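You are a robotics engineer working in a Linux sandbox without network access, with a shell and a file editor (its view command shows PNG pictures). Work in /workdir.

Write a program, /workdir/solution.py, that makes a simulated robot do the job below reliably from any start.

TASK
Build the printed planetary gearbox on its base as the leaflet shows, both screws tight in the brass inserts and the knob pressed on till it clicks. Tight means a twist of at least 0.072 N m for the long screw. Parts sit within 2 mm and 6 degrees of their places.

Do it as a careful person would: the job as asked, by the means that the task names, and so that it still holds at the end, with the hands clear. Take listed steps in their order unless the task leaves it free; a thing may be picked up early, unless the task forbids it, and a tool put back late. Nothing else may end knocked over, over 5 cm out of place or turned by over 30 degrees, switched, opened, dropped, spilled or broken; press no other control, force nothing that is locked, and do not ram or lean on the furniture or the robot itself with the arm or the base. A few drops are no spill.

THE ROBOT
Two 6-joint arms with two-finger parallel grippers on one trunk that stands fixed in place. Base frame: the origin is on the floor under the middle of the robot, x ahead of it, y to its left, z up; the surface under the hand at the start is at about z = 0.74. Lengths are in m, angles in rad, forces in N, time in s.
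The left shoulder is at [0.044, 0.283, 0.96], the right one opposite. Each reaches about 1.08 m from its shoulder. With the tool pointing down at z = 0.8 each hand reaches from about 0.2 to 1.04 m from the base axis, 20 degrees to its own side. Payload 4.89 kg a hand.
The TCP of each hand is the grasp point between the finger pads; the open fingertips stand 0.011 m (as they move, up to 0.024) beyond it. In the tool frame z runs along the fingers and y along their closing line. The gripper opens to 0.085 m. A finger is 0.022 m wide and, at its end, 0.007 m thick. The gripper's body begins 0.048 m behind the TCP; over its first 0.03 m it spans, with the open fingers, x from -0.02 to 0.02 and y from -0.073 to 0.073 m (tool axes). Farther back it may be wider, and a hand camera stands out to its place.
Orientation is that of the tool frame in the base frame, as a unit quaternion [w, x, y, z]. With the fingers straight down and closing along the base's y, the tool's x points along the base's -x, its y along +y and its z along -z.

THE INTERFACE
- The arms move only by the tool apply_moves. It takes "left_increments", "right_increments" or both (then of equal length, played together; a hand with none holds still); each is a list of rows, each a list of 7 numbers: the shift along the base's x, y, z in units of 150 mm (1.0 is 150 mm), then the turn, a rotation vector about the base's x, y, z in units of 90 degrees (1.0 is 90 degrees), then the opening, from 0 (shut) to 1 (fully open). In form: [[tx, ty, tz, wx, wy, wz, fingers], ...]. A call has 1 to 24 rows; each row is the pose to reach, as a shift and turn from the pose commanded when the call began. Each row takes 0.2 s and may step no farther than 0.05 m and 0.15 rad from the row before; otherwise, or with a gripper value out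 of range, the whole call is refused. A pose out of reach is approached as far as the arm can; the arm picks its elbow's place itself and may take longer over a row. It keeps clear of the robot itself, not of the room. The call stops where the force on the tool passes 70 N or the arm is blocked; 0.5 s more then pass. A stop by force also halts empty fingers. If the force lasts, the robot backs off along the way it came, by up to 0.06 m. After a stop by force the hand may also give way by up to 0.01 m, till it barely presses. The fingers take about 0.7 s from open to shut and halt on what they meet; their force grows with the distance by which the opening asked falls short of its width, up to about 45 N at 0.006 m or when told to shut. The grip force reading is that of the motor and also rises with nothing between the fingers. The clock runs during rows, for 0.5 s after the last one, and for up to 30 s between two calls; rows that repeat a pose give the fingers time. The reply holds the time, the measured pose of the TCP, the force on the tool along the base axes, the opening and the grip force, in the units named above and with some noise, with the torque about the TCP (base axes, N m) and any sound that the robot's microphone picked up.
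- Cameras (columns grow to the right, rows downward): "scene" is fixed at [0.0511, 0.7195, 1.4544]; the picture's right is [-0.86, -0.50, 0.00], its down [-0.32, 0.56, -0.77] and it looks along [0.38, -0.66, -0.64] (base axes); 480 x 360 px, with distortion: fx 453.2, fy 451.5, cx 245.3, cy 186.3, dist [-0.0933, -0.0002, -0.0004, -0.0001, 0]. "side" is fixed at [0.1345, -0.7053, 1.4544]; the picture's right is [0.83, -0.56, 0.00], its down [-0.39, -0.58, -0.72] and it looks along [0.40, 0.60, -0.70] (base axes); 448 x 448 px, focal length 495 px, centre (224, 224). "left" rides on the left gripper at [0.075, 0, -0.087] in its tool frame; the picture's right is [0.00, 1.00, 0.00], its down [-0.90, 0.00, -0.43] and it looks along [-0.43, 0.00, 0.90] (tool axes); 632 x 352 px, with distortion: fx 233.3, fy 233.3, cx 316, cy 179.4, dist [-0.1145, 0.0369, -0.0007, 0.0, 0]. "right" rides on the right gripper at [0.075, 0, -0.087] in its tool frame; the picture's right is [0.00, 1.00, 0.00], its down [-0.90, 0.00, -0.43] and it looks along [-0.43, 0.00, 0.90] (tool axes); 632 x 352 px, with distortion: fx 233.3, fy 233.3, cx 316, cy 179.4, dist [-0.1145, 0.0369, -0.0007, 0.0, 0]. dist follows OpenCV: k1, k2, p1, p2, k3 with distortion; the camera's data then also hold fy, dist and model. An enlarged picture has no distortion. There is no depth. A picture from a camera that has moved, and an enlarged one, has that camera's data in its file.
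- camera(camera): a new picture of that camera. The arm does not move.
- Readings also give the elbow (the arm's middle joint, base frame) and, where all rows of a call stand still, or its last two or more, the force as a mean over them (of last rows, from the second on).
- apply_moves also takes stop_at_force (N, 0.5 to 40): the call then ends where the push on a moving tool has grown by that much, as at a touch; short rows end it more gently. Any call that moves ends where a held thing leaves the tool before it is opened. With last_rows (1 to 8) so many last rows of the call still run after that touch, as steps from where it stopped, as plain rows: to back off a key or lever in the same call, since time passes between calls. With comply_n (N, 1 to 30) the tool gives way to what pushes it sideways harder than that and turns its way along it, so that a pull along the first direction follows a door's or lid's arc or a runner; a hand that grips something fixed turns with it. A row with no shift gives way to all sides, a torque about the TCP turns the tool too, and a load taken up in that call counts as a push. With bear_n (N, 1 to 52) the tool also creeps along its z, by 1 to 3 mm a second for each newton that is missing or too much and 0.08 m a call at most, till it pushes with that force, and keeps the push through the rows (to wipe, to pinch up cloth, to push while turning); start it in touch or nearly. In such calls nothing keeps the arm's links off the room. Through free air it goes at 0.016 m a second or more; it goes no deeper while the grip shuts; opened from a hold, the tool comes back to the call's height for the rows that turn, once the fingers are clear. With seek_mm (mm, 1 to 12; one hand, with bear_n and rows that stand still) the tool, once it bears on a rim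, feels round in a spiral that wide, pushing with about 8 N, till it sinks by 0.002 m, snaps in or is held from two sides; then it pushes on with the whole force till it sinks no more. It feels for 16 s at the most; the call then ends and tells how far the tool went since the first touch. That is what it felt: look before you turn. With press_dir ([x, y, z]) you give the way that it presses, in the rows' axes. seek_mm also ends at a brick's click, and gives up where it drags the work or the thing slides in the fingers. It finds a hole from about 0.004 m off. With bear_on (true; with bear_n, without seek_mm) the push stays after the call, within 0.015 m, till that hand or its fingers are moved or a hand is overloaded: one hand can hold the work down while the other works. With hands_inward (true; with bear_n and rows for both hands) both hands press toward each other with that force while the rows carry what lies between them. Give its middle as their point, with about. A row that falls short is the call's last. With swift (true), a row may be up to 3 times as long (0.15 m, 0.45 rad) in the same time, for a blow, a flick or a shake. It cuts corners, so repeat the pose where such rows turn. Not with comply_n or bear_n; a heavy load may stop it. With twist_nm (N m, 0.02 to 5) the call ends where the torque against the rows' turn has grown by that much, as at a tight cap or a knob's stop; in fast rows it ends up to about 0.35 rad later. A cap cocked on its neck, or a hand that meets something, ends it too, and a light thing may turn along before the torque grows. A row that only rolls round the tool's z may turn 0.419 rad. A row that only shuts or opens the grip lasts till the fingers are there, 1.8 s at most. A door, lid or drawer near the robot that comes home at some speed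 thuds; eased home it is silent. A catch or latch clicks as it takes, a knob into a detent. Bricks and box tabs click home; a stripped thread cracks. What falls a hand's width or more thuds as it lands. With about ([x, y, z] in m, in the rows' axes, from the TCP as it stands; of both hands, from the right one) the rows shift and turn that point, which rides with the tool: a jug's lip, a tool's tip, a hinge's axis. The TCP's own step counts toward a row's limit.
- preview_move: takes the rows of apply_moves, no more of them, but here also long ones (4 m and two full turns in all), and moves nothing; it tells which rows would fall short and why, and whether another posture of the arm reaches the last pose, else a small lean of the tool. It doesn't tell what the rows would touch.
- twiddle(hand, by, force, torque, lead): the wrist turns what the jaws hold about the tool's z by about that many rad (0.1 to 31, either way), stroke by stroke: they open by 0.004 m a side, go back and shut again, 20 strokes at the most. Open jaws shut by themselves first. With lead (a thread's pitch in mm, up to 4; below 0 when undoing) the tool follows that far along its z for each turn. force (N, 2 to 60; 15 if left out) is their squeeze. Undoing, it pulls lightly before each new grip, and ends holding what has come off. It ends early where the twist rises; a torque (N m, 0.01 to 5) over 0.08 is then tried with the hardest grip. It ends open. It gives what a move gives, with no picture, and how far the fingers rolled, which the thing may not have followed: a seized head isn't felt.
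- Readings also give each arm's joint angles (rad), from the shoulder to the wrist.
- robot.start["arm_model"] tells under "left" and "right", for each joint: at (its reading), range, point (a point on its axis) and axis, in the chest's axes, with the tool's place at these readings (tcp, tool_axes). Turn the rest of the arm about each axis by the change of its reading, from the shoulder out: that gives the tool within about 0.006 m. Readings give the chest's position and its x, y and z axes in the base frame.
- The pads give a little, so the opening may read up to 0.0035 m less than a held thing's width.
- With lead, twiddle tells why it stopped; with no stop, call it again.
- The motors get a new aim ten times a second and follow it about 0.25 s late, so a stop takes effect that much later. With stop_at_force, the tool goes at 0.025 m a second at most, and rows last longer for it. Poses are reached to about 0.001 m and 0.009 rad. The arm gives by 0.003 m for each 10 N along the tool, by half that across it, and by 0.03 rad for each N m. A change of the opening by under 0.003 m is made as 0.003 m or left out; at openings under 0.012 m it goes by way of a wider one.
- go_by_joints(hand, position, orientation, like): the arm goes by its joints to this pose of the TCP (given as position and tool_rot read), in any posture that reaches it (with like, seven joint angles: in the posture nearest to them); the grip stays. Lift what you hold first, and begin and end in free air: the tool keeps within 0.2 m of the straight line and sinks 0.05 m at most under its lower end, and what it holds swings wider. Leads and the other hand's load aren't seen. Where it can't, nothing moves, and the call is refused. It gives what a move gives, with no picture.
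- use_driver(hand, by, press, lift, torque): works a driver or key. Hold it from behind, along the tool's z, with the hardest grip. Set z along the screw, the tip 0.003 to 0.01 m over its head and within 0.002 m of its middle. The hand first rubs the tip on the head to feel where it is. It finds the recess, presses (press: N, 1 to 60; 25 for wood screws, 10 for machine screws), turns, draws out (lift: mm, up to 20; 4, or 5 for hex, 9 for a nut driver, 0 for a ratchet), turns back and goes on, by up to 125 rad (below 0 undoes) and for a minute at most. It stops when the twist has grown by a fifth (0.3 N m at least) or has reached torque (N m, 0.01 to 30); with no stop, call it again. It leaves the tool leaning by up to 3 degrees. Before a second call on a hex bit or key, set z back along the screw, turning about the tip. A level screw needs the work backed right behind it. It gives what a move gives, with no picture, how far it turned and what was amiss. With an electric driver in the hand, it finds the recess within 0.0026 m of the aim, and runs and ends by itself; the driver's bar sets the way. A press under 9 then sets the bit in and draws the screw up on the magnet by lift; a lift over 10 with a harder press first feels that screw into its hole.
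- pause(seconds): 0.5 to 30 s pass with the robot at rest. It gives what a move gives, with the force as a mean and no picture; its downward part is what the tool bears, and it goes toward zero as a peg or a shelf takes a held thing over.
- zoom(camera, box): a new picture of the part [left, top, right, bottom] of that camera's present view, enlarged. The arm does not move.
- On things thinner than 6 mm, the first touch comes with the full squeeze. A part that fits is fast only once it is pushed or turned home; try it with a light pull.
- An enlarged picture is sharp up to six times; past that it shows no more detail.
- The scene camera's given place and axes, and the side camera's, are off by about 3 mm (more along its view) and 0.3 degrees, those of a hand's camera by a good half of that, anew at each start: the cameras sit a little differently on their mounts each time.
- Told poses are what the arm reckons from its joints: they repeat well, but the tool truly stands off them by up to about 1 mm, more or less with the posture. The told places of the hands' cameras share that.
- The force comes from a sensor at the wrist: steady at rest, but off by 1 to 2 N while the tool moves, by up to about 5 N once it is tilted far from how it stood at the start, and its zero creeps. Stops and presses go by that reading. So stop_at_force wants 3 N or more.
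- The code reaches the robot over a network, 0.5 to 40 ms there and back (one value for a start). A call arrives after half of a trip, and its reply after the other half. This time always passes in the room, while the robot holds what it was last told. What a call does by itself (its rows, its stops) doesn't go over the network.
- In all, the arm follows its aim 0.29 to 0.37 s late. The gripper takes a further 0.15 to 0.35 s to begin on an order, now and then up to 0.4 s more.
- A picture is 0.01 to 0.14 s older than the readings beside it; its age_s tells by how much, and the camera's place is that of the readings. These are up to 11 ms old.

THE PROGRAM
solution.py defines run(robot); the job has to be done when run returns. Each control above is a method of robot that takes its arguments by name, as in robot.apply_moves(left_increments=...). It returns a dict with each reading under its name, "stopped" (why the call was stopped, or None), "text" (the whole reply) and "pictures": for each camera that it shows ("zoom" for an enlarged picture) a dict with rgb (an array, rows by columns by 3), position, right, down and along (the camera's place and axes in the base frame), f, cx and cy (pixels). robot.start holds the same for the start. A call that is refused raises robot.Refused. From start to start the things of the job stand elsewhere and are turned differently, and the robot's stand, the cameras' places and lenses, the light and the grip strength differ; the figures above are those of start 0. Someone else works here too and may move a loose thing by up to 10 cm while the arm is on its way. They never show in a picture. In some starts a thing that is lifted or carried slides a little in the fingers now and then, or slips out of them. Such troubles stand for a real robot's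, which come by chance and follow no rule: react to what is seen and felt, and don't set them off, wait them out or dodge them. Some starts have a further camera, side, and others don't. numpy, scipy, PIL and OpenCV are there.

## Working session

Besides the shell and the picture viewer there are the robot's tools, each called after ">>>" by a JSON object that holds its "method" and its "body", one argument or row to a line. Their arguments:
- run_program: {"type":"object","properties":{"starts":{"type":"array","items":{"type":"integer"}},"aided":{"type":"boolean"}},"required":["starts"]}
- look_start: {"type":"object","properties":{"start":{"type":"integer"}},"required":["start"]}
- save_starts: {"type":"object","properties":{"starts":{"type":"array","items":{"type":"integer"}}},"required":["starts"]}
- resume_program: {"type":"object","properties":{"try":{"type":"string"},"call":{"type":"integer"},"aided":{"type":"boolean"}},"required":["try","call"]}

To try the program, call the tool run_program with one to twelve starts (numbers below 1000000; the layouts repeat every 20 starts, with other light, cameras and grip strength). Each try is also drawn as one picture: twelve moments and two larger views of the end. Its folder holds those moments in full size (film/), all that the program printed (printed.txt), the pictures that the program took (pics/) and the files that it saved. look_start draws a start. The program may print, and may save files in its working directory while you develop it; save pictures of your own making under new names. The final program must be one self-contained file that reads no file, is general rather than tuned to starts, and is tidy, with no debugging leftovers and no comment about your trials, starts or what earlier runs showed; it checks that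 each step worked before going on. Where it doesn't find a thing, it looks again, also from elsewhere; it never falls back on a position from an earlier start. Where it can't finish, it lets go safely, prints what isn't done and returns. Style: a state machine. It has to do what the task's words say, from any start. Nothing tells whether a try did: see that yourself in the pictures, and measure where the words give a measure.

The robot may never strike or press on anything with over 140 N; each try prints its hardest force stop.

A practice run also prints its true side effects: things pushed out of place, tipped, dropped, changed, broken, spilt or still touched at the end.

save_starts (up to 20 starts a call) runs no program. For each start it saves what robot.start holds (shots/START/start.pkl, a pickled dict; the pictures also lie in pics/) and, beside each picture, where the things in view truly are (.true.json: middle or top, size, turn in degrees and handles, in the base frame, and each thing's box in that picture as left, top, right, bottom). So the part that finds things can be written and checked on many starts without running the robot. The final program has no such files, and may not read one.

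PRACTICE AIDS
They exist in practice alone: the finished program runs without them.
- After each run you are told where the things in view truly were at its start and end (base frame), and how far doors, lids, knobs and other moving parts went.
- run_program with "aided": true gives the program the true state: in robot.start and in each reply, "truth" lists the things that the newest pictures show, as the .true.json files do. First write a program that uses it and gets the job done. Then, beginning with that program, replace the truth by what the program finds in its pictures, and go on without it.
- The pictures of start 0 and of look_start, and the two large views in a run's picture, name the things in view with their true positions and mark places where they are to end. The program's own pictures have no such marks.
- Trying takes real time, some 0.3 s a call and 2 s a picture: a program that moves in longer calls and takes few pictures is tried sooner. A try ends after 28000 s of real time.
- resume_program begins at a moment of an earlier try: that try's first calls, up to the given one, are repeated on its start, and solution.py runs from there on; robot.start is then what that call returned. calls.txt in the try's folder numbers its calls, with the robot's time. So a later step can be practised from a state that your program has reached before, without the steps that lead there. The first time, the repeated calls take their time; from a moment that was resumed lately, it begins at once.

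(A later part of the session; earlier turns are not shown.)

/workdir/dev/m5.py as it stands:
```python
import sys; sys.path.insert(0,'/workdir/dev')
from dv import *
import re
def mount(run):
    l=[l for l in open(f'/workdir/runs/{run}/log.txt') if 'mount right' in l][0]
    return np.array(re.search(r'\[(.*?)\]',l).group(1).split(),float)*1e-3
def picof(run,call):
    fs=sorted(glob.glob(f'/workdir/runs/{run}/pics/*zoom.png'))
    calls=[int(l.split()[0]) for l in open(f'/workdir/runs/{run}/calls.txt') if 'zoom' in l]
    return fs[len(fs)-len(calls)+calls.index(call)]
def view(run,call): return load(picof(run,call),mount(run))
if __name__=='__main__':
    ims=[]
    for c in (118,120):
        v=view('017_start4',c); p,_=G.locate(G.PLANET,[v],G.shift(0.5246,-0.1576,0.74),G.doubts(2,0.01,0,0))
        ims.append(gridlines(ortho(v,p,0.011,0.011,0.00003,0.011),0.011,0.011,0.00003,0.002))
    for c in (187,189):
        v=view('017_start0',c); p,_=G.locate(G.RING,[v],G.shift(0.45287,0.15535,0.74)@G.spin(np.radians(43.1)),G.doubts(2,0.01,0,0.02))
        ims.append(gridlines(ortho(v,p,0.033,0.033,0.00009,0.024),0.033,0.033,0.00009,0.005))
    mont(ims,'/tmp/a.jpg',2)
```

```bash
cd /workdir && cat tools/lg.sh tools/tr.sh tools/p.py; grep -v "^      " runs/028_start80/log.txt | cut -c1-170 | sed -n 28,140p
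```

```text
#!/bin/bash
# compact log view: RUN [from call] [to call] [width]
grep -v "stopped in row.*force on the tool changed" /workdir/runs/$1/log.txt | grep -v "apply_moves: hardest press\|apply_moves: stops so far: [0-9, a-zN]*$" | grep -v "<take_survey\|go<park" | awk -v a=${2:-0} -v b=${3:-99999} '{ if (match($0,/(#|call )[0-9]+/)) { s=substr($0,RSTART,RLENGTH); gsub(/[^0-9]/,"",s); n=s+0 } if (n>=a && n<=b) print }' | sed 's/  */ /g; s/\[ /[/g; s/the screws tightened and the driver back in its block/DRV/; s/ real [0-9]* cpu [0-9]*//; s/| hardest press[^|]*//; s/stops so far[^|]*//' | cut -c1-${4:-150}
#!/bin/bash
# troubles only
for r in "$@"; do echo "--- $r"; awk '/^==/ {last=$0} /^[a-zA-Z]/ && !/^\/|^END/ {print substr(last,1,70) " >> " $0}' /workdir/runs/$r/log.txt | sed 's/the screws tightened and the driver back in its block/DRV/g; s/\[[^]]*\] //; s/ real.* >>/ >>/' | cut -c1-150; done
import sys; sys.path.insert(0,'/workdir/dev')
from m5 import *
run=sys.argv[1]; calls=list(map(int,sys.argv[2:]))
mont([picof(run,c) for c in calls],'/workdir/v/a.jpg',2,1,calls)
    ring [ 515.84  250.80  740.00] yaw   59.2 tilt  0.0
    ring [ 453.64  154.63  740.00] yaw   43.2 tilt  0.0
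    sun gear [ 453.88 -279.06  740.00] yaw    0.0 tilt  0.0
    cover [ 412.92 -167.03  750.00] yaw   72.5 tilt  0.0
    knob [ 510.13 -101.54  740.00] yaw   -0.0 tilt  0.0
    mount right [-0.2666  0.1302  0.4515  3.2907 -0.3061  1.932   2.4207]
    mount left [-1.8074 -1.7619  2.5265  1.8607 -0.0546  3.6605  2.4194]
== choose [dowel 1] call 46 t=128 real 313 cpu 59
    plan left [ 320.74 -170.09  822.42] yaw  -20.7 tilt  0.0 part [ 320.74 -170.09  746.00] yaw  -80.7 tilt  0.0
== pick [dowel 1] call 46 t=128 real 313 cpu 59
    measure_part   #50 [ 321.51 -169.74  745.88] yaw  -80.7 tilt  0.2 share 0.72  moved  0.77  0.35 -0.12
    grasp          #56 [ 322.06 -170.00  821.01] yaw  -80.7 tilt  0.2 share 0.82  in tool -0.15 -0.15 -0.12 
== carry [dowel 1] call 56 t=146 real 334 cpu 59
DROP at [ 340.22 -111.65  820.41] yaw  -80.7 tilt  0.2
dowel 1: it slipped out of the fingers
== recover [dowel 1] call 59 t=151 real 340 cpu 59
== choose [dowel 1] call 63 t=157 real 345 cpu 59
== search [dowel 1] call 63 t=157 real 345 cpu 59
    inspect        #69 [ 335.16 -136.45  752.05] yaw    0.0 tilt  0.6 share 0.15  moved -4.92 -24.79  9.55
    inspect        #94 [ 324.64 -146.95  745.29] yaw   -0.0 tilt  0.6 share 0.17  moved -10.86 -16.95  2.79
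    inspect        #100 [ 307.35 -168.96  748.84] yaw    0.0 tilt  0.3 share 0.16  moved -23.65  0.04  6.34
    inspect        #106 [ 331.60 -114.72  750.91] yaw   -0.0 tilt  1.0 share 0.12  moved -2.40 -23.72  8.41
    inspect        #112 [ 388.25   12.49  746.46] yaw   -0.0 tilt  2.8 share 0.15  moved -8.98 15.26 -26.04
    inspect        #118 [ 334.34 -135.51  750.30] yaw    0.0 tilt  0.3 share 0.17  moved -5.74 -23.85  7.80
dowel 1: it is not to be seen
== recover [dowel 1] call 118 t=260 real 493 cpu 79
== choose [dowel 1] call 122 t=266 real 498 cpu 79
== search [dowel 1] call 122 t=266 real 498 cpu 79
    inspect        #128 [ 334.75 -136.94  748.40] yaw   -0.0 tilt  0.2 share 0.11  moved -5.33 -25.28  5.90
    inspect        #151 [ 388.10   19.44  745.91] yaw    0.0 tilt  2.3 share 0.16  moved -9.13 22.21 -26.59
    inspect        #157 [ 334.42 -135.27  747.84] yaw    0.0 tilt  0.9 share 0.11  moved -5.65 -23.61  5.34
dowel 1: it is not to be seen
== recover [dowel 1] call 157 t=329 real 605 cpu 91
== choose [dowel 1] call 161 t=336 real 612 cpu 91
== search [dowel 1] call 161 t=336 real 612 cpu 91
    inspect        #167 [ 334.26 -136.51  747.90] yaw   -0.0 tilt  0.3 share 0.11  moved -5.81 -24.86  5.40
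    inspect        #190 [ 329.54 -146.10  743.30] yaw    0.0 tilt  1.8 share 0.14  moved -5.96 -19.10  0.80
    inspect        #196 [ 580.30 -215.22  745.63] yaw    0.1 tilt  2.0 share 0.06  moved -8.70 16.78  3.13
    inspect        #202 [ 853.47 -198.95  746.99] yaw    0.0 tilt  1.8 share 0.14  moved 16.97  7.55  4.49
    inspect        #208 [ 312.41 -158.49  745.66] yaw    0.0 tilt  1.4 share 0.16  moved -20.09  7.51  3.16
    inspect        #214 [ 857.75 -241.18  746.62] yaw   -0.0 tilt  1.5 share 0.11  moved 24.25  4.32  4.12
    inspect        #220 [ 611.90   -0.41  745.35] yaw    0.0 tilt  2.5 share 0.07  moved 19.90  0.59  2.85
    inspect        #226 [ 390.49   14.10  749.51] yaw   -0.6 tilt  2.6 share 0.14  moved -6.74 16.87 -22.99
    inspect        #232 [ 334.39 -135.58  749.13] yaw   -0.0 tilt  0.5 share 0.13  moved -5.69 -23.93  6.63
== choose [dowel 1] call 232 t=469 real 812 cpu 114
    plan right [ 326.41 -204.62  822.42] yaw   24.3 tilt  0.0 part [ 326.41 -204.62  746.00] yaw  -80.7 tilt  0.0
== pick [dowel 1] call 232 t=469 real 830 cpu 128
    measure_part   #236 [ 326.56 -204.61  745.98] yaw  -80.7 tilt  0.1 share 0.71  moved  0.14  0.02 -0.02
    grasp          #241 [ 326.48 -204.67  820.97] yaw  -80.7 tilt  0.2 share 0.79  in tool -0.06 -0.10 -0.09 
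== carry [dowel 1] call 241 t=500 real 860 cpu 128
    grasp          #243 [ 395.92   30.34  814.54] yaw  -86.0 tilt  0.3 share 0.77  in tool -0.06 -0.13 -0.09 
    measure_stack  #244 [ 396.24   -3.25  740.00] yaw   71.2 tilt  0.0 share 0.89  moved -0.99 -0.48 -0.00
== insert [dowel 1] call 244 t=504 real 869 cpu 129
== release [dowel 1] call 248 t=514 real 883 cpu 129
== check [dowel 1] call 250 t=518 real 886 cpu 129
    check          #252 [ 381.93   25.35  749.93] yaw  -86.3 tilt  0.3 share 0.66  moved -0.28  0.04 -0.07
== choose [dowel 2] call 252 t=519 real 890 cpu 129
    plan right [ 832.89 -170.58  767.12] yaw  -52.2 tilt 18.4 part [ 794.08 -120.60  742.50] yaw  127.8 tilt 90.0
== pick [dowel 2] call 252 t=519 real 900 cpu 139
dowel 2: the fingers met something
== recover [dowel 2] call 258 t=544 real 927 cpu 143
== choose [dowel 2] call 262 t=549 real 934 cpu 143
    plan right [ 835.76 -177.08  766.63] yaw  126.5 tilt 10.3 part [ 794.02 -120.66  742.50] yaw  -53.5 tilt 90.0
== pick [dowel 2] call 262 t=549 real 944 cpu 154
dowel 2: it is not where it was
== recover [dowel 2] call 267 t=569 real 964 cpu 154
== choose [dowel 2] call 271 t=574 real 969 cpu 154
== search [dowel 2] call 271 t=574 real 969 cpu 154
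    inspect        #277 [ 829.97 -140.87  743.72] yaw   -0.0 tilt  2.2 share 0.27  moved 12.76 11.15  1.22
    inspect        #300 [ 396.87   -4.21  746.96] yaw   -0.0 tilt  0.5 share 0.17  moved  0.63 -0.96 -25.54
    inspect        #306 [ 831.03 -141.66  743.47] yaw    0.0 tilt  1.2 share 0.22  moved 13.82 10.36  0.97
== choose [dowel 2] call 306 t=643 real 1065 cpu 169
    plan right [ 805.80 -127.29  762.76] yaw  133.2 tilt 55.6 part [ 869.78 -172.24  742.50] yaw  140.9 tilt 90.0
== pick [dowel 2] call 306 t=643 real 1077 cpu 180
dowel 2: the fingers met something
== recover [dowel 2] call 313 t=675 real 1115 cpu 185
== choose [dowel 2] call 317 t=681 real 1121 cpu 185
    plan right [ 812.34 -130.82  764.17] yaw  -49.0 tilt 48.8 part [ 871.85 -177.32  742.50] yaw  137.6 tilt 90.0
== pick [dowel 2] call 317 t=681 real 1133 cpu 197
dowel 2: it is not where it was
== recover [dowel 2] call 322 t=705 real 1155 cpu 198
== choose [dowel 2] call 326 t=710 real 1159 cpu 198
== search [dowel 2] call 326 t=710 real 1159 cpu 198
    inspect        #332 [ 851.68 -148.72  744.08] yaw    0.0 tilt  0.6 share 0.18  moved  8.63  2.29  1.58
    inspect        #356 [ 583.72   44.22  750.10] yaw    0.0 tilt  0.3 share 0.15  moved -3.78  3.22  7.60
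    inspect        #362 [ 839.43  -89.20  749.67] yaw   -0.0 tilt  0.8 share 0.23  moved 16.43 -5.70  7.17
    inspect        #368 [ 843.62 -142.71  743.09] yaw    0.0 tilt  1.0 share 0.15  moved 14.62 -6.71  0.59
    inspect        #377 [ 737.76  228.37  750.17] yaw    0.0 tilt  1.0 share 0.01  moved -23.74 -0.13  7.67
    inspect        #383 [ 831.48  264.60  750.66] yaw    0.0 tilt  1.6 share 0.04  moved 17.48 -4.40  8.16
    inspect        #389 [ 600.84   65.99  748.06] yaw   -0.0 tilt  2.1 share 0.17  moved -7.66 -8.01  5.56
    inspect        #395 [ 378.46   10.41  747.15] yaw    0.0 tilt  0.9 share 0.23  moved -17.78 13.66 -25.35
dowel 2: it is not to be seen
== recover [dowel 2] call 399 t=862 real 1338 cpu 223
== choose [dowel 2] call 403 t=867 real 1343 cpu 223
== search [dowel 2] call 403 t=867 real 1343 cpu 223
    inspect        #409 [ 850.61 -167.36  743.25] yaw    0.0 tilt  2.5 share 0.26  moved  7.55 -16.35  0.75
    inspect        #432 [ 396.23   -2.95  750.18] yaw   -0.0 tilt  0.6 share 0.23  moved -0.00  0.30 -22.32
    inspect        #439 [ 849.51 -127.83  745.53] yaw   -0.0 tilt  0.8 share 0.17  moved  6.46 23.18  3.03
== choose [dowel 2] call 439 t=934 real 1426 cpu 237
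    plan right [ 849.21 -165.09  765.80] yaw   -2.8 tilt  3.1 part [ 922.27 -168.72  742.50] yaw  177.2 tilt 90.0
== pick [dowel 2] call 439 t=934 real 1433 cpu 244
dowel 2: the fingers met something
== recover [dowel 2] call 445 t=953 real 1452 cpu 246
== choose [dowel 2] call 449 t=958 real 1457 cpu 246
    plan right [ 846.43 -164.35  765.80] yaw   -3.1 tilt  3.1 part [ 919.47 -168.31  742.50] yaw  176.9 tilt 90.0
== pick [dowel 2] call 449 t=958 real 1462 cpu 251
dowel 2: it is not where it was
== recover [dowel 2] call 453 t=967 real 1472 cpu 251
== choose [dowel 2] call 457 t=973 real 1477 cpu 251
== search [dowel 2] call 457 t=973 real 1477 cpu 251
    inspect        #463 [ 868.16 -151.61  745.91] yaw    0.0 tilt  0.7 share 0.14  moved -12.36 14.59  3.41
    inspect        #486 [ 553.64 -139.51  750.56] yaw   -0.0 tilt  0.6 share 0.20  moved -17.36 -0.51  8.06
    inspect        #492 [ 603.69  -22.30  746.08] yaw   -0.0 tilt  2.5 share 0.04  moved 17.69  2.70  3.58
```

```bash
cd /workdir && ls runs/028_start80 | head -30; ls runs/028_start80/film; ls runs/028_start80/pics | head -20; cat dev/m5.py; cat dev/a.py; cat dev/t_rod.py
```

```text
calls.txt
film
film.png
fits0.jpg
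fits1.jpg
fits2.jpg
fits3.jpg
log.txt
pics
printed.txt
room118.pkl
room157.pkl
room232.pkl
room306.pkl
room399.pkl
room439.pkl
room46.pkl
room524.pkl
room567.pkl
solution.py
state0000.pkl
state0046.pkl
state0056.pkl
state0059.pkl
state0063.pkl
state0118.pkl
state0122.pkl
state0157.pkl
state0161.pkl
state0232.pkl
00_0s.png
01_25s.png
02_113s.png
03_146s.png
04_186s.png
05_285s.png
06_369s.png
07_518s.png
08_639s.png
09_799s.png
10_1117s.png
11_1220s.png
000_left.json
000_left.png
000_right.json
000_right.png
000_scene.json
000_scene.png
000_side.json
000_side.png
006_zoom.json
006_zoom.png
009_zoom.json
009_zoom.png
011_zoom.json
011_zoom.png
013_zoom.json
013_zoom.png
016_zoom.json
016_zoom.png
018_zoom.json
018_zoom.png
import sys; sys.path.insert(0,'/workdir/dev')
from dv import *
import re
def mount(run):
    l=[l for l in open(f'/workdir/runs/{run}/log.txt') if 'mount right' in l][0]
    return np.array(re.search(r'\[(.*?)\]',l).group(1).split(),float)*1e-3
def picof(run,call):
    fs=sorted(glob.glob(f'/workdir/runs/{run}/pics/*zoom.png'))
    calls=[int(l.split()[0]) for l in open(f'/workdir/runs/{run}/calls.txt') if 'zoom' in l]
    return fs[len(fs)-len(calls)+calls.index(call)]
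def view(run,call): return load(picof(run,call),mount(run))
if __name__=='__main__':
    ims=[]
    for c in (118,120):
        v=view('017_start4',c); p,_=G.locate(G.PLANET,[v],G.shift(0.5246,-0.1576,0.74),G.doubts(2,0.01,0,0))
        ims.append(gridlines(ortho(v,p,0.011,0.011,0.00003,0.011),0.011,0.011,0.00003,0.002))
    for c in (187,189):
        v=view('017_start0',c); p,_=G.locate(G.RING,[v],G.shift(0.45287,0.15535,0.74)@G.spin(np.radians(43.1)),G.doubts(2,0.01,0,0.02))
        ims.append(gridlines(ortho(v,p,0.033,0.033,0.00009,0.024),0.033,0.033,0.00009,0.005))
    mont(ims,'/tmp/a.jpg',2)
import sys; sys.path.insert(0,'/workdir/dev')
from dv import *
import wrap as W, re
class R: pass
def st(run,call):
    fs=sorted(glob.glob(f'/workdir/runs/{run}/state*.pkl')); f=[f for f in fs if int(f[-8:-4])<=call][-1]
    return W.unpick(f,R())[1]
def axis(h,tool):
    across,wrist,out,up=h.joints(tool); UP=G.UP
    ahead,distance=np.cross(across,UP),np.hypot(out,up)
    cosine=(G.UPPER_ARM**2+distance**2-G.FOREARM**2)/(2*G.UPPER_ARM*distance)
    slope=np.arctan2(up,out)+np.arccos(np.clip(cosine,-1,1))
    elbow=h.shoulder+G.UPPER_ARM*(np.cos(slope)*ahead+np.sin(slope)*UP)
    return across,wrist,wrist+h.side*0.13*across,elbow
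if __name__=='__main__':
  for run,call,dz in (('023_start76',74,0.003),('023_start69',601,0),('023_start69',610,0),('022_start45',0,0)):
    if call==0: continue
    B=st(run,call); h=B.right; tool=G.shift(z=dz)@B.approach
    across,wrist,end,elbow=axis(h,tool)
    d=[t for t in B.loose if t.kind is G.DRIVER][0]
    print(run,'tool',show(tool@G.DOWN),'driver',show(d.place)); print(' wrist',wrist,'end',end,'elbow',elbow,'shoulder',h.shoulder)
    top=G.carry(d.place,[(x,y,0.224) for x in np.linspace(-.021,.021,7) for y in np.linspace(-.021,.021,7)])
    for name,a,b in (('forearm',end,elbow),('w1',wrist,end)):
        t=np.clip((top-a)@(b-a)/((b-a)@(b-a)),0,1); D=np.linalg.norm(top-(a+t[:,None]*(b-a)),axis=1); k=D.argmin()
        print('  ',name,'dist %.3f at t=%.2f'%(D[k],t[k]),'offset',top[k]-(a+t[k]*(b-a)),'across',(top[k]-(a+t[k]*(b-a)))@across)
    rel=B.relief(B.part); print('   gap',rel.gap(h.arm_points(tool),rel.known))
import sys,time; sys.path.insert(0,'/workdir/dev'); sys.path.insert(0,'/tmp')
from m5 import *
from a import st
r='023_start74'; B=st(r,272); rel=B.relief(B.part)
for calls,pt in (((273,275,277),(.443,.018,.745)),((308,310,312),(.4465,-.008,.745)),((314,316,318),(.427,-.047,.745)),((326,328,330),(.443,.018,.745)),((296,298,300),(.476,-.034,.745)),((302,304,306),(.544,.092,.745)),((320,322,324),(.402,.06,.772))):
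    A=[view(r,c) for c in calls]; t=time.process_time()
    f=G.find_rod(G.DOWEL,A,rel,np.array(pt))
    print(calls,G.carry(f.place,[(0,0,0),(0,0,.078)]).ravel()*1e3,'%.2f'%f.share,'%.1fs'%(time.process_time()-t))
```

View /workdir/runs/028_start80/film.png

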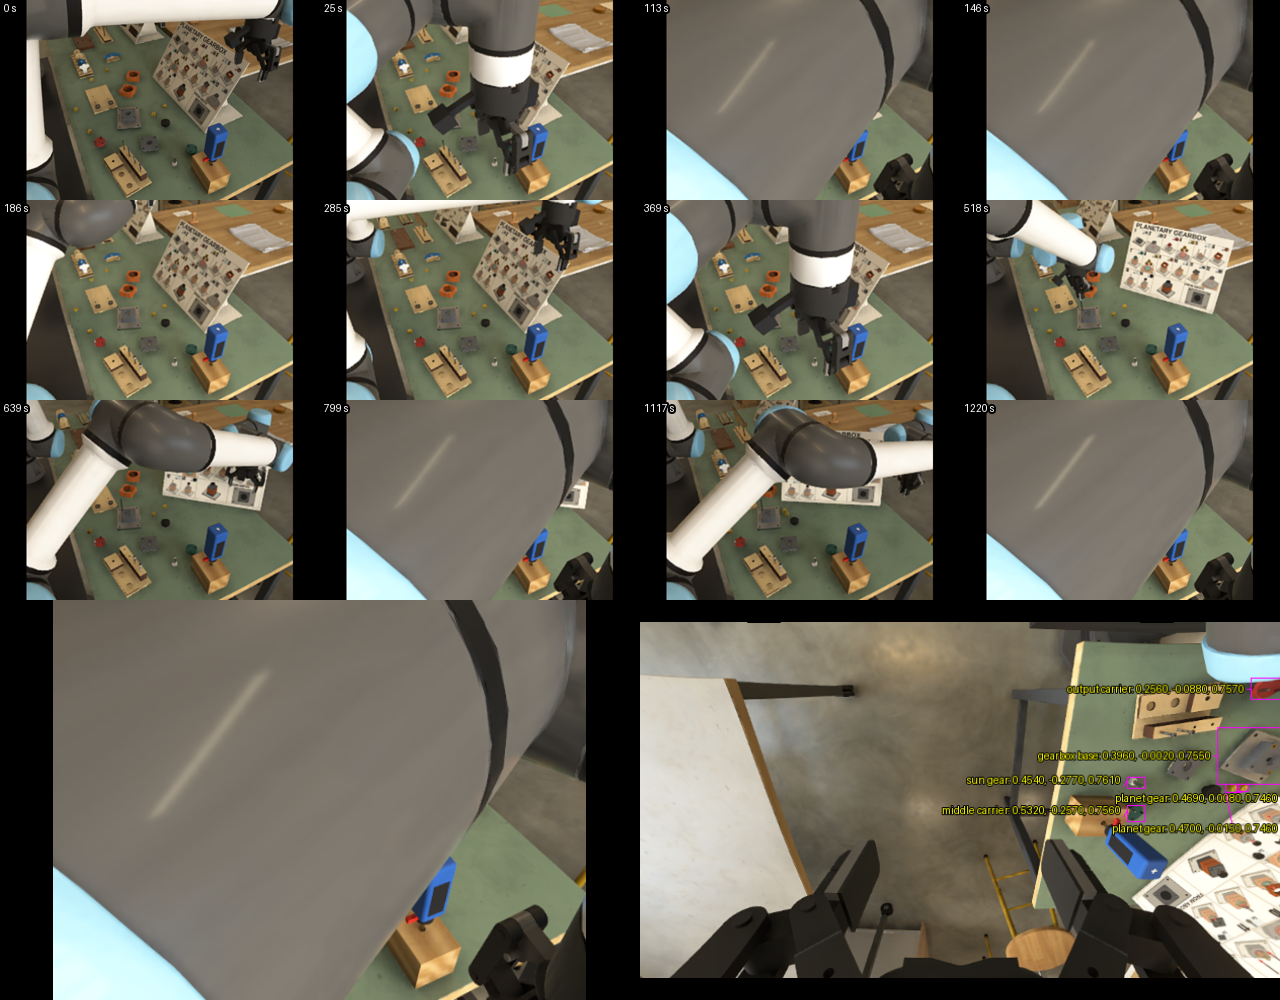

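```bash
cd /workdir && grep -n "zoom" runs/028_start80/calls.txt | sed -n 22,45p | cut -c1-100; python3 tools/p.py 028_start80 65 67 69 90 92 94
```

```text
50:50 134.8 s zoom
56:56 145.9 s zoom
65:65 160.3 s zoom
67:67 162.8 s zoom
69:69 166.8 s zoom
74:74 179.4 s zoom
76:76 181.7 s zoom
78:78 184.2 s zoom
80:80 186.2 s zoom
82:82 188.7 s zoom
84:84 190.8 s zoom
86:86 193.3 s zoom
88:88 195.6 s zoom
90:90 210.0 s zoom
92:92 212.6 s zoom
94:94 216.5 s zoom
96:96 220.8 s zoom
98:98 223.3 s zoom
100:100 227.2 s zoom
102:102 231.5 s zoom
104:104 234.0 s zoom
106:106 237.9 s zoom
108:108 242.2 s zoom
110:110 244.7 s zoom
```

View /workdir/v/a.jpg

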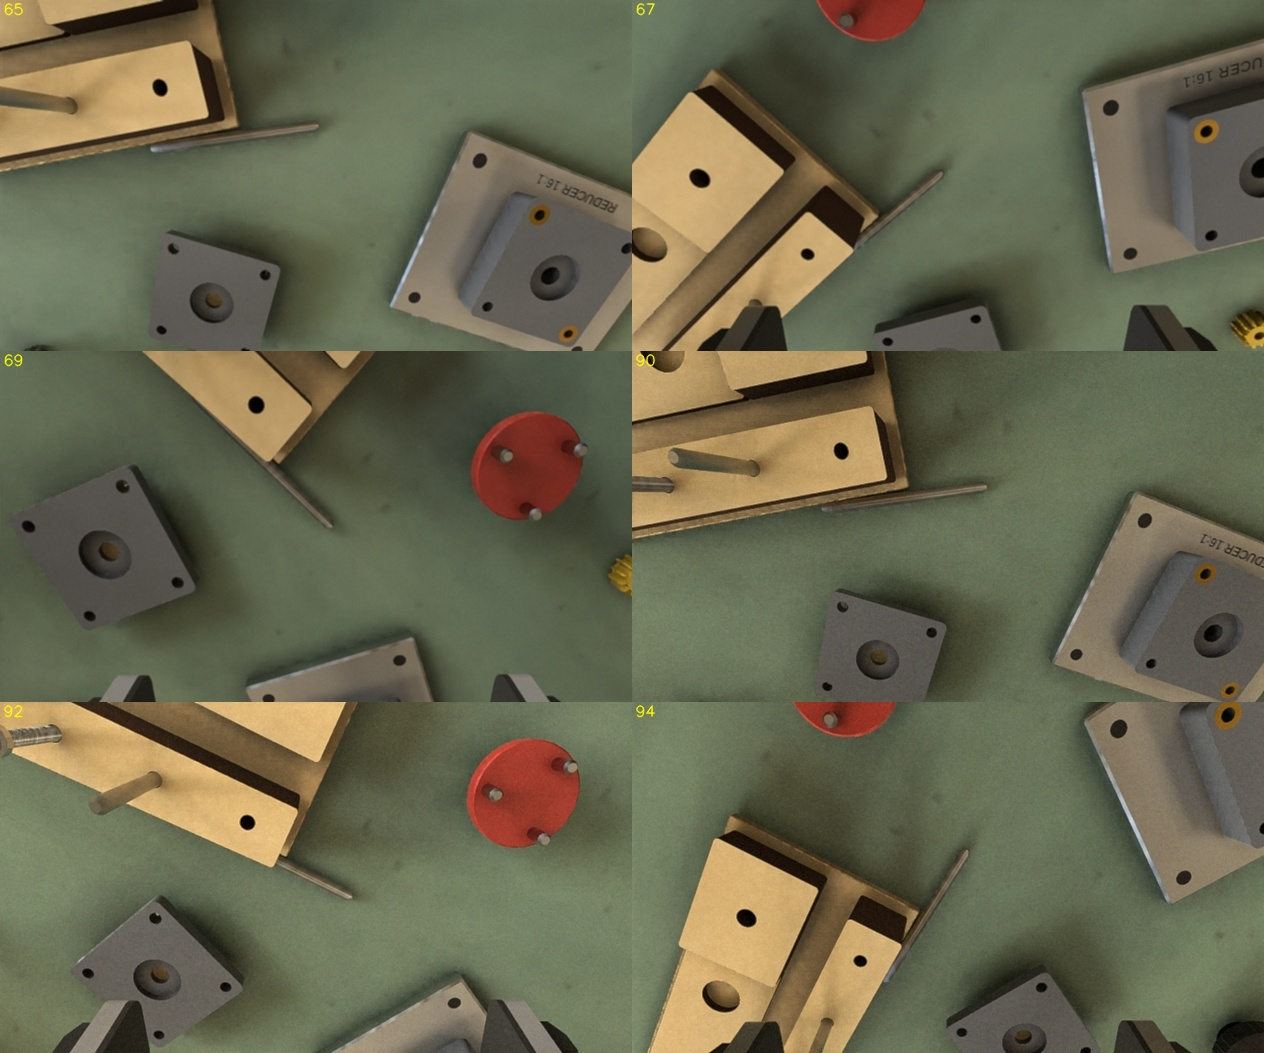

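```bash
cd /workdir && for r in 82 81 83; do echo "#### $r"; grep -v "^      " runs/028_start$r/log.txt | grep -v "^    [a-z ]* \[.*tilt *[0-9.]*$" | grep -v "== recover\|== choose\|mount" | sed 's/  */ /g; s/ real [0-9]*//' | cut -c1-140 | head -75; done
```

```text
#### 82
/workdir/runs/028_start82
== survey [the bearing in the base] call 0 t=0 cpu 0
 <genexpr> #23 [ 504.82 -395.45 737.46] yaw 96.4 tilt 0.4 share 0.81 moved 1.32 0.55 -2.54
 <genexpr> #23 [ 504.80 -395.56 737.47] yaw 96.3 tilt 0.4 share 0.80 moved 1.30 0.44 -2.53
 <genexpr> #23 [ 504.25 -396.40 740.30] yaw 11.2 tilt 0.5 share 0.38 moved 0.75 -0.40 0.30
 find_driver #23 [ 504.52 -394.94 740.00] yaw 96.6 tilt 0.0 share 0.79 moved -0.30 0.51 -0.00
 calibrate #33 [ 434.32 -63.90 740.01] yaw 91.6 tilt 0.0 share 0.81 moved -0.01 0.01 0.01
 calibrate #46 [ 433.34 -63.63 740.00] yaw 91.6 tilt 0.0 share 0.93 moved 0.01 -0.00 -0.00
== pick [dowel 1] call 46 t=128 cpu 66
 measure_part #50 [ 386.11 -171.06 745.96] yaw -89.9 tilt 0.0 share 0.76 moved -1.57 0.80 -0.04
 grasp #55 [ 386.12 -171.10 820.57] yaw -89.9 tilt 0.1 share 0.86 in tool -0.13 -0.07 -0.12 
== carry [dowel 1] call 55 t=144 cpu 66
DROP at [ 398.42 -106.30 820.97] yaw -89.9 tilt 0.1
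dowel 1: it slipped out of the fingers
== search [dowel 1] call 62 t=156 cpu 66
 inspect #68 [ 408.48 -90.97 749.69] yaw 0.0 tilt 2.2 share 0.17 moved 10.03 15.25 7.19
== pick [dowel 1] call 68 t=165 cpu 79
 measure_part #72 [ 386.57 -206.14 746.07] yaw -89.9 tilt 0.1 share 0.77 moved -1.18 0.72 0.07
 grasp #77 [ 386.13 -206.25 820.82] yaw -89.9 tilt 0.1 share 0.93 in tool 0.10 -0.02 0.03 
== carry [dowel 1] call 77 t=192 cpu 79
 grasp #79 [ 422.24 -46.50 814.26] yaw -80.9 tilt 0.4 share 0.86 in tool 0.09 -0.06 0.06 
 measure_stack #80 [ 433.24 -63.89 740.00] yaw 91.6 tilt 0.0 share 0.98 moved -0.09 -0.26 -0.00
== insert [dowel 1] call 80 t=196 cpu 80
== release [dowel 1] call 84 t=206 cpu 80
== check [dowel 1] call 86 t=209 cpu 80
 check #88 [ 409.89 -41.90 749.76] yaw -80.9 tilt 0.2 share 0.64 moved -0.23 0.12 -0.24
== pick [dowel 2] call 88 t=211 cpu 90
 grasp #98 [ 381.25 -113.04 817.06] yaw 115.7 tilt 89.9 share 0.82 in tool 0.06 -0.06 0.03 
== carry [dowel 2] call 98 t=237 cpu 91
DROP at [ 381.25 -113.04 816.96] yaw 115.7 tilt 89.9
dowel 2: it slipped out of the fingers
== search [dowel 2] call 105 t=248 cpu 91
 inspect #111 [ 354.77 -80.75 750.49] yaw 0.0 tilt 0.1 share 0.22 moved -9.42 -2.78 7.99
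== pick [dowel 2] call 111 t=260 cpu 104
dowel 2: the fingers did not close on it
== search [dowel 2] call 122 t=295 cpu 107
 inspect #128 [ 381.01 -75.51 747.61] yaw -0.0 tilt 1.3 share 0.24 moved 10.18 16.42 5.11
== pick [dowel 2] call 130 t=330 cpu 125
dowel 2: the fingers met something
== pick [dowel 2] call 141 t=352 cpu 144
 grasp #151 [ 388.93 -126.88 817.35] yaw 113.6 tilt 90.0 share 0.79 in tool -0.16 0.16 -0.06 
== carry [dowel 2] call 151 t=389 cpu 148
dowel 2: the hand does not reach its place
== carry [dowel 2] call 154 t=393 cpu 148
dowel 2: the hand does not reach its place
== carry [dowel 2] call 157 t=396 cpu 148
dowel 2: the hand does not reach its place
== carry [dowel 2] call 160 t=400 cpu 148
dowel 2: the hand does not reach its place
== carry [dowel 2] call 163 t=403 cpu 148
dowel 2: the hand does not reach its place
== carry [dowel 2] call 166 t=407 cpu 149
dowel 2: the hand does not reach its place
== give_up [dowel 2] call 166 t=407 cpu 149
== finish [dowel 2] call 173 t=418 cpu 149
== report [dowel 2] call 175 t=426 cpu 149
Not done: dowel 2; the lower ring; the middle carrier; planet 1 of stage 2; planet 2 of stage 2; planet 3 of stage 2; the upper ring; the su
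END index 6 calls 175 cpu 149 mem 279 
#### 81
/workdir/runs/028_start81
== survey [the bearing in the base] call 0 t=0 cpu 0
 <genexpr> #23 [ 457.49 -348.59 740.25] yaw 93.3 tilt 0.1 share 0.87 moved -0.01 0.91 0.25
 <genexpr> #23 [ 457.51 -348.45 740.26] yaw 93.4 tilt 0.2 share 0.86 moved 0.01 1.05 0.26
 <genexpr> #23 [ 455.59 -350.98 740.23] yaw 4.0 tilt 0.7 share 0.55 moved -1.91 -1.48 0.23
 find_driver #23 [ 457.94 -348.30 740.00] yaw 93.6 tilt 0.0 share 0.92 moved 0.44 0.29 0.00
 calibrate #33 [ 390.50 -69.29 740.03] yaw 90.1 tilt 0.0 share 0.92 moved -0.02 -0.01 0.03
 calibrate #46 [ 389.55 -69.58 740.00] yaw 90.0 tilt 0.0 share 0.88 moved -0.01 0.02 -0.00
== pick [the bearing in the base] call 46 t=124 cpu 59
 measure_part #50 [ 356.48 99.65 753.27] yaw 0.0 tilt 0.3 share 0.90 moved -0.41 -0.40 0.27
 grasp #55 [ 356.29 99.67 793.19] yaw 0.0 tilt 0.1 share 0.98 in tool -0.05 0.17 -0.15 
== carry [the bearing in the base] call 55 t=139 cpu 59
DROP at [ 366.62 48.67 793.69] yaw -0.0 tilt 0.2
the bearing in the base: it slipped out of the fingers
== search [the bearing in the base] call 62 t=151 cpu 60
 inspect #68 [ 366.39 50.31 740.65] yaw -163.5 tilt 0.1 share 0.92 moved -0.24 1.63 -10.35
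== pick [the bearing in the base] call 68 t=160 cpu 64
 measure_part #72 [ 301.69 88.52 753.06] yaw 0.0 tilt 0.2 share 0.90 moved -0.49 -0.58 0.06
 grasp #78 [ 301.49 88.50 792.68] yaw 0.0 tilt 0.2 share 0.98 in tool 0.20 0.14 -0.33 
== carry [the bearing in the base] call 78 t=179 cpu 64
 grasp #80 [ 410.29 -74.88 814.62] yaw 0.1 tilt 0.1 share 0.99 in tool 0.20 0.16 -0.30 
 measure_stack #81 [ 389.34 -69.50 740.00] yaw 90.0 tilt 0.0 share 0.90 moved -0.22 0.10 0.00
== insert [the bearing in the base] call 81 t=183 cpu 65
== release [the bearing in the base] call 89 t=196 cpu 65
== press [the bearing in the base] call 91 t=199 cpu 65
== check [the bearing in the base] call 95 t=208 cpu 65
 check #97 [ 389.41 -69.48 766.27] yaw -0.0 tilt 0.1 share 1.00 moved 0.07 0.01 0.27
== pick [the output carrier] call 99 t=217 cpu 66
 measure_part #103 [ 282.93 -169.17 740.00] yaw 34.9 tilt 38.7 share 0.25 moved 0.57 -3.71 -2.51
 measure_part #103 [ 287.16 -195.34 741.29] yaw 103.6 tilt 45.1 share 0.79 moved 1.46 -19.72 -14.23
the output carrier: it does not lie as it seemed to
== pick [the output carrier] call 107 t=246 cpu 81
 measure_part #112 [ 287.19 -195.27 741.31] yaw 103.6 tilt 45.0 share 0.76 moved 0.04 0.07 0.02
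 grasp #119 [ 286.21 -194.48 781.85] yaw 103.5 tilt 45.3 share 0.79 in tool 0.05 0.12 -0.35 
== carry [the output carrier] call 119 t=268 cpu 82
DROP at [ 338.11 -132.08 782.05] yaw 103.5 tilt 45.3
the output carrier: it slipped out of the fingers
== search [the output carrier] call 126 t=279 cpu 82
 inspect #132 [ 324.76 -110.07 770.86] yaw -49.4 tilt 172.2 share 0.11 moved -13.21 10.04 10.86
 inspect #155 [ 371.59 -186.31 741.80] yaw -78.2 tilt 44.8 share 0.71 moved 11.24 -1.66 -18.20
== pick [the output carrier] call 155 t=381 cpu 182
 measure_part #159 [ 371.49 -186.22 741.79] yaw -78.3 tilt 44.7 share 0.74 moved -0.10 0.09 -0.01
the output carrier: the fingers met something
== pick [the output carrier] call 166 t=428 cpu 186
 measure_part #170 [ 371.56 -186.25 742.17] yaw -78.3 tilt 44.8 share 0.70 moved 0.07 -0.03 0.38
 grasp #175 [ 371.45 -185.50 782.18] yaw -78.9 tilt 44.9 share 0.91 in tool -0.23 0.12 0.07 
== carry [the output carrier] call 175 t=445 cpu 187
 grasp #177 [ 413.18 -60.78 798.98] yaw -82.5 tilt 0.6 share 0.97 in tool -0.29 0.15 0.14 
 measure_stack #178 [ 390.80 -68.98 740.00] yaw 90.1 tilt 0.0 share 0.79 moved 1.46 0.52 0.00
== insert [the output carrier] call 178 t=448 cpu 188
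== release [the output carrier] call 183 t=459 cpu 188
== check [the output carrier] call 185 t=462 cpu 188
 check #187 [ 390.60 -69.42 756.80] yaw -82.6 tilt 0.4 share 0.83 moved -0.20 -0.44 -0.20
stopped as asked
END index 2 calls 187 cpu 188 mem 318 
#### 83
/workdir/runs/028_start83
== survey [the bearing in the base] call 0 t=0 cpu 0
 <genexpr> #23 [ 501.97 -319.46 739.32] yaw 101.9 tilt 0.6 share 0.77 moved 2.47 0.54 -0.68
 <genexpr> #23 [ 501.97 -319.46 739.32] yaw 101.9 tilt 0.6 share 0.77 moved 2.47 0.54 -0.68
 <genexpr> #23 [ 500.39 -320.24 739.36] yaw 11.2 tilt 0.2 share 0.46 moved 0.89 -0.24 -0.64
 find_driver #23 [ 501.47 -319.53 740.00] yaw 101.7 tilt 0.0 share 0.77 moved -0.50 -0.08 -0.00
 calibrate #33 [ 537.48 30.59 739.98] yaw 171.6 tilt 0.0 share 0.84 moved -0.01 0.01 -0.02
 calibrate #46 [ 538.36 30.56 740.00] yaw 171.6 tilt 0.0 share 0.96 moved -0.01 0.00 0.00
== pick [the bearing in the base] call 46 t=129 cpu 62
 measure_part #50 [ 284.41 144.47 752.86] yaw -0.0 tilt 0.1 share 0.95 moved 0.48 -0.72 -0.14
 grasp #55 [ 284.44 143.91 792.41] yaw 0.0 tilt 0.0 share 0.96 in tool 0.13 0.14 -0.05 
== carry [the bearing in the base] call 55 t=144 cpu 62
DROP at [ 461.96 64.96 792.61] yaw 0.1 tilt 0.2
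the bearing in the base: it slipped out of the fingers
== search [the bearing in the base] call 62 t=156 cpu 62
 inspect #68 [ 462.05 64.95 740.67] yaw -8.8 tilt 0.2 share 0.94 moved 0.20 0.00 -10.33
== pick [the bearing in the base] call 68 t=166 cpu 66
 measure_part #72 [ 339.96 136.74 752.72] yaw -0.0 tilt 0.1 share 0.96 moved 1.25 -0.60 -0.28
 grasp #77 [ 340.19 136.88 793.10] yaw -0.0 tilt 0.4 share 0.93 in tool -0.08 0.11 -0.27 
== carry [the bearing in the base] call 77 t=184 cpu 67
 grasp #79 [ 559.61 23.84 814.47] yaw 13.8 tilt 0.2 share 0.96 in tool -0.09 0.12 -0.27 
 measure_stack #80 [ 538.35 30.20 740.00] yaw 171.7 tilt 0.0 share 0.98 moved -0.02 -0.36 0.00
== insert [the bearing in the base] call 80 t=188 cpu 68
== release [the bearing in the base] call 92 t=207 cpu 68
== press [the bearing in the base] call 94 t=211 cpu 68
== check [the bearing in the base] call 98 t=219 cpu 68
 check #100 [ 538.52 30.53 766.33] yaw 14.2 tilt 0.1 share 1.00 moved 0.17 0.33 0.33
== pick [the output carrier] call 100 t=221 cpu 68
 measure_part #104 [ 477.02 -110.90 740.27] yaw 28.6 tilt 0.3 share 0.88 moved 1.03 -0.52 0.27
 grasp #110 [ 476.51 -110.84 780.08] yaw 28.7 tilt 0.5 share 0.81 in tool -0.09 0.15 0.10 
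== carry [the output carrier] call 110 t=235 cpu 69
DROP at [ 476.51 -110.84 780.08] yaw 28.7 tilt 0.5
the output carrier: it slipped out of the fingers
== search [the output carrier] call 117 t=247 cpu 69
 inspect #123 [ 477.27 -103.11 741.65] yaw 153.3 tilt 44.6 share 0.69 moved 0.70 7.60 -18.35
== pick [the output carrier] call 123 t=256 cpu 90
 measure_part #127 [ 477.21 -103.34 742.14] yaw 153.4 tilt 44.7 share 0.72 moved -0.06 -0.24 0.49
 grasp #132 [ 476.62 -102.97 782.34] yaw 152.3 tilt 44.7 share 0.40 in tool -0.42 0.12 -0.28 
== carry [the output carrier] call 132 t=292 cpu 92
 grasp #134 [ 568.55 21.82 818.25] yaw 54.2 tilt 0.3 share 0.43 in tool -0.46 0.13 -0.28 
 measure_stack #135 [ 538.54 30.30 740.00] yaw 171.6 tilt 0.0 share 0.91 moved 0.19 0.10 -0.00
== insert [the output carrier] call 135 t=298 cpu 93
== release [the output carrier] call 138 t=308 cpu 93
== check [the output carrier] call 140 t=312 cpu 93
 check #142 [ 538.44 30.19 757.02] yaw 58.0 tilt 0.3 share 0.87 moved -0.10 -0.11 0.02
stopped as asked
END index 2 calls 142 cpu 93 mem 282 
```

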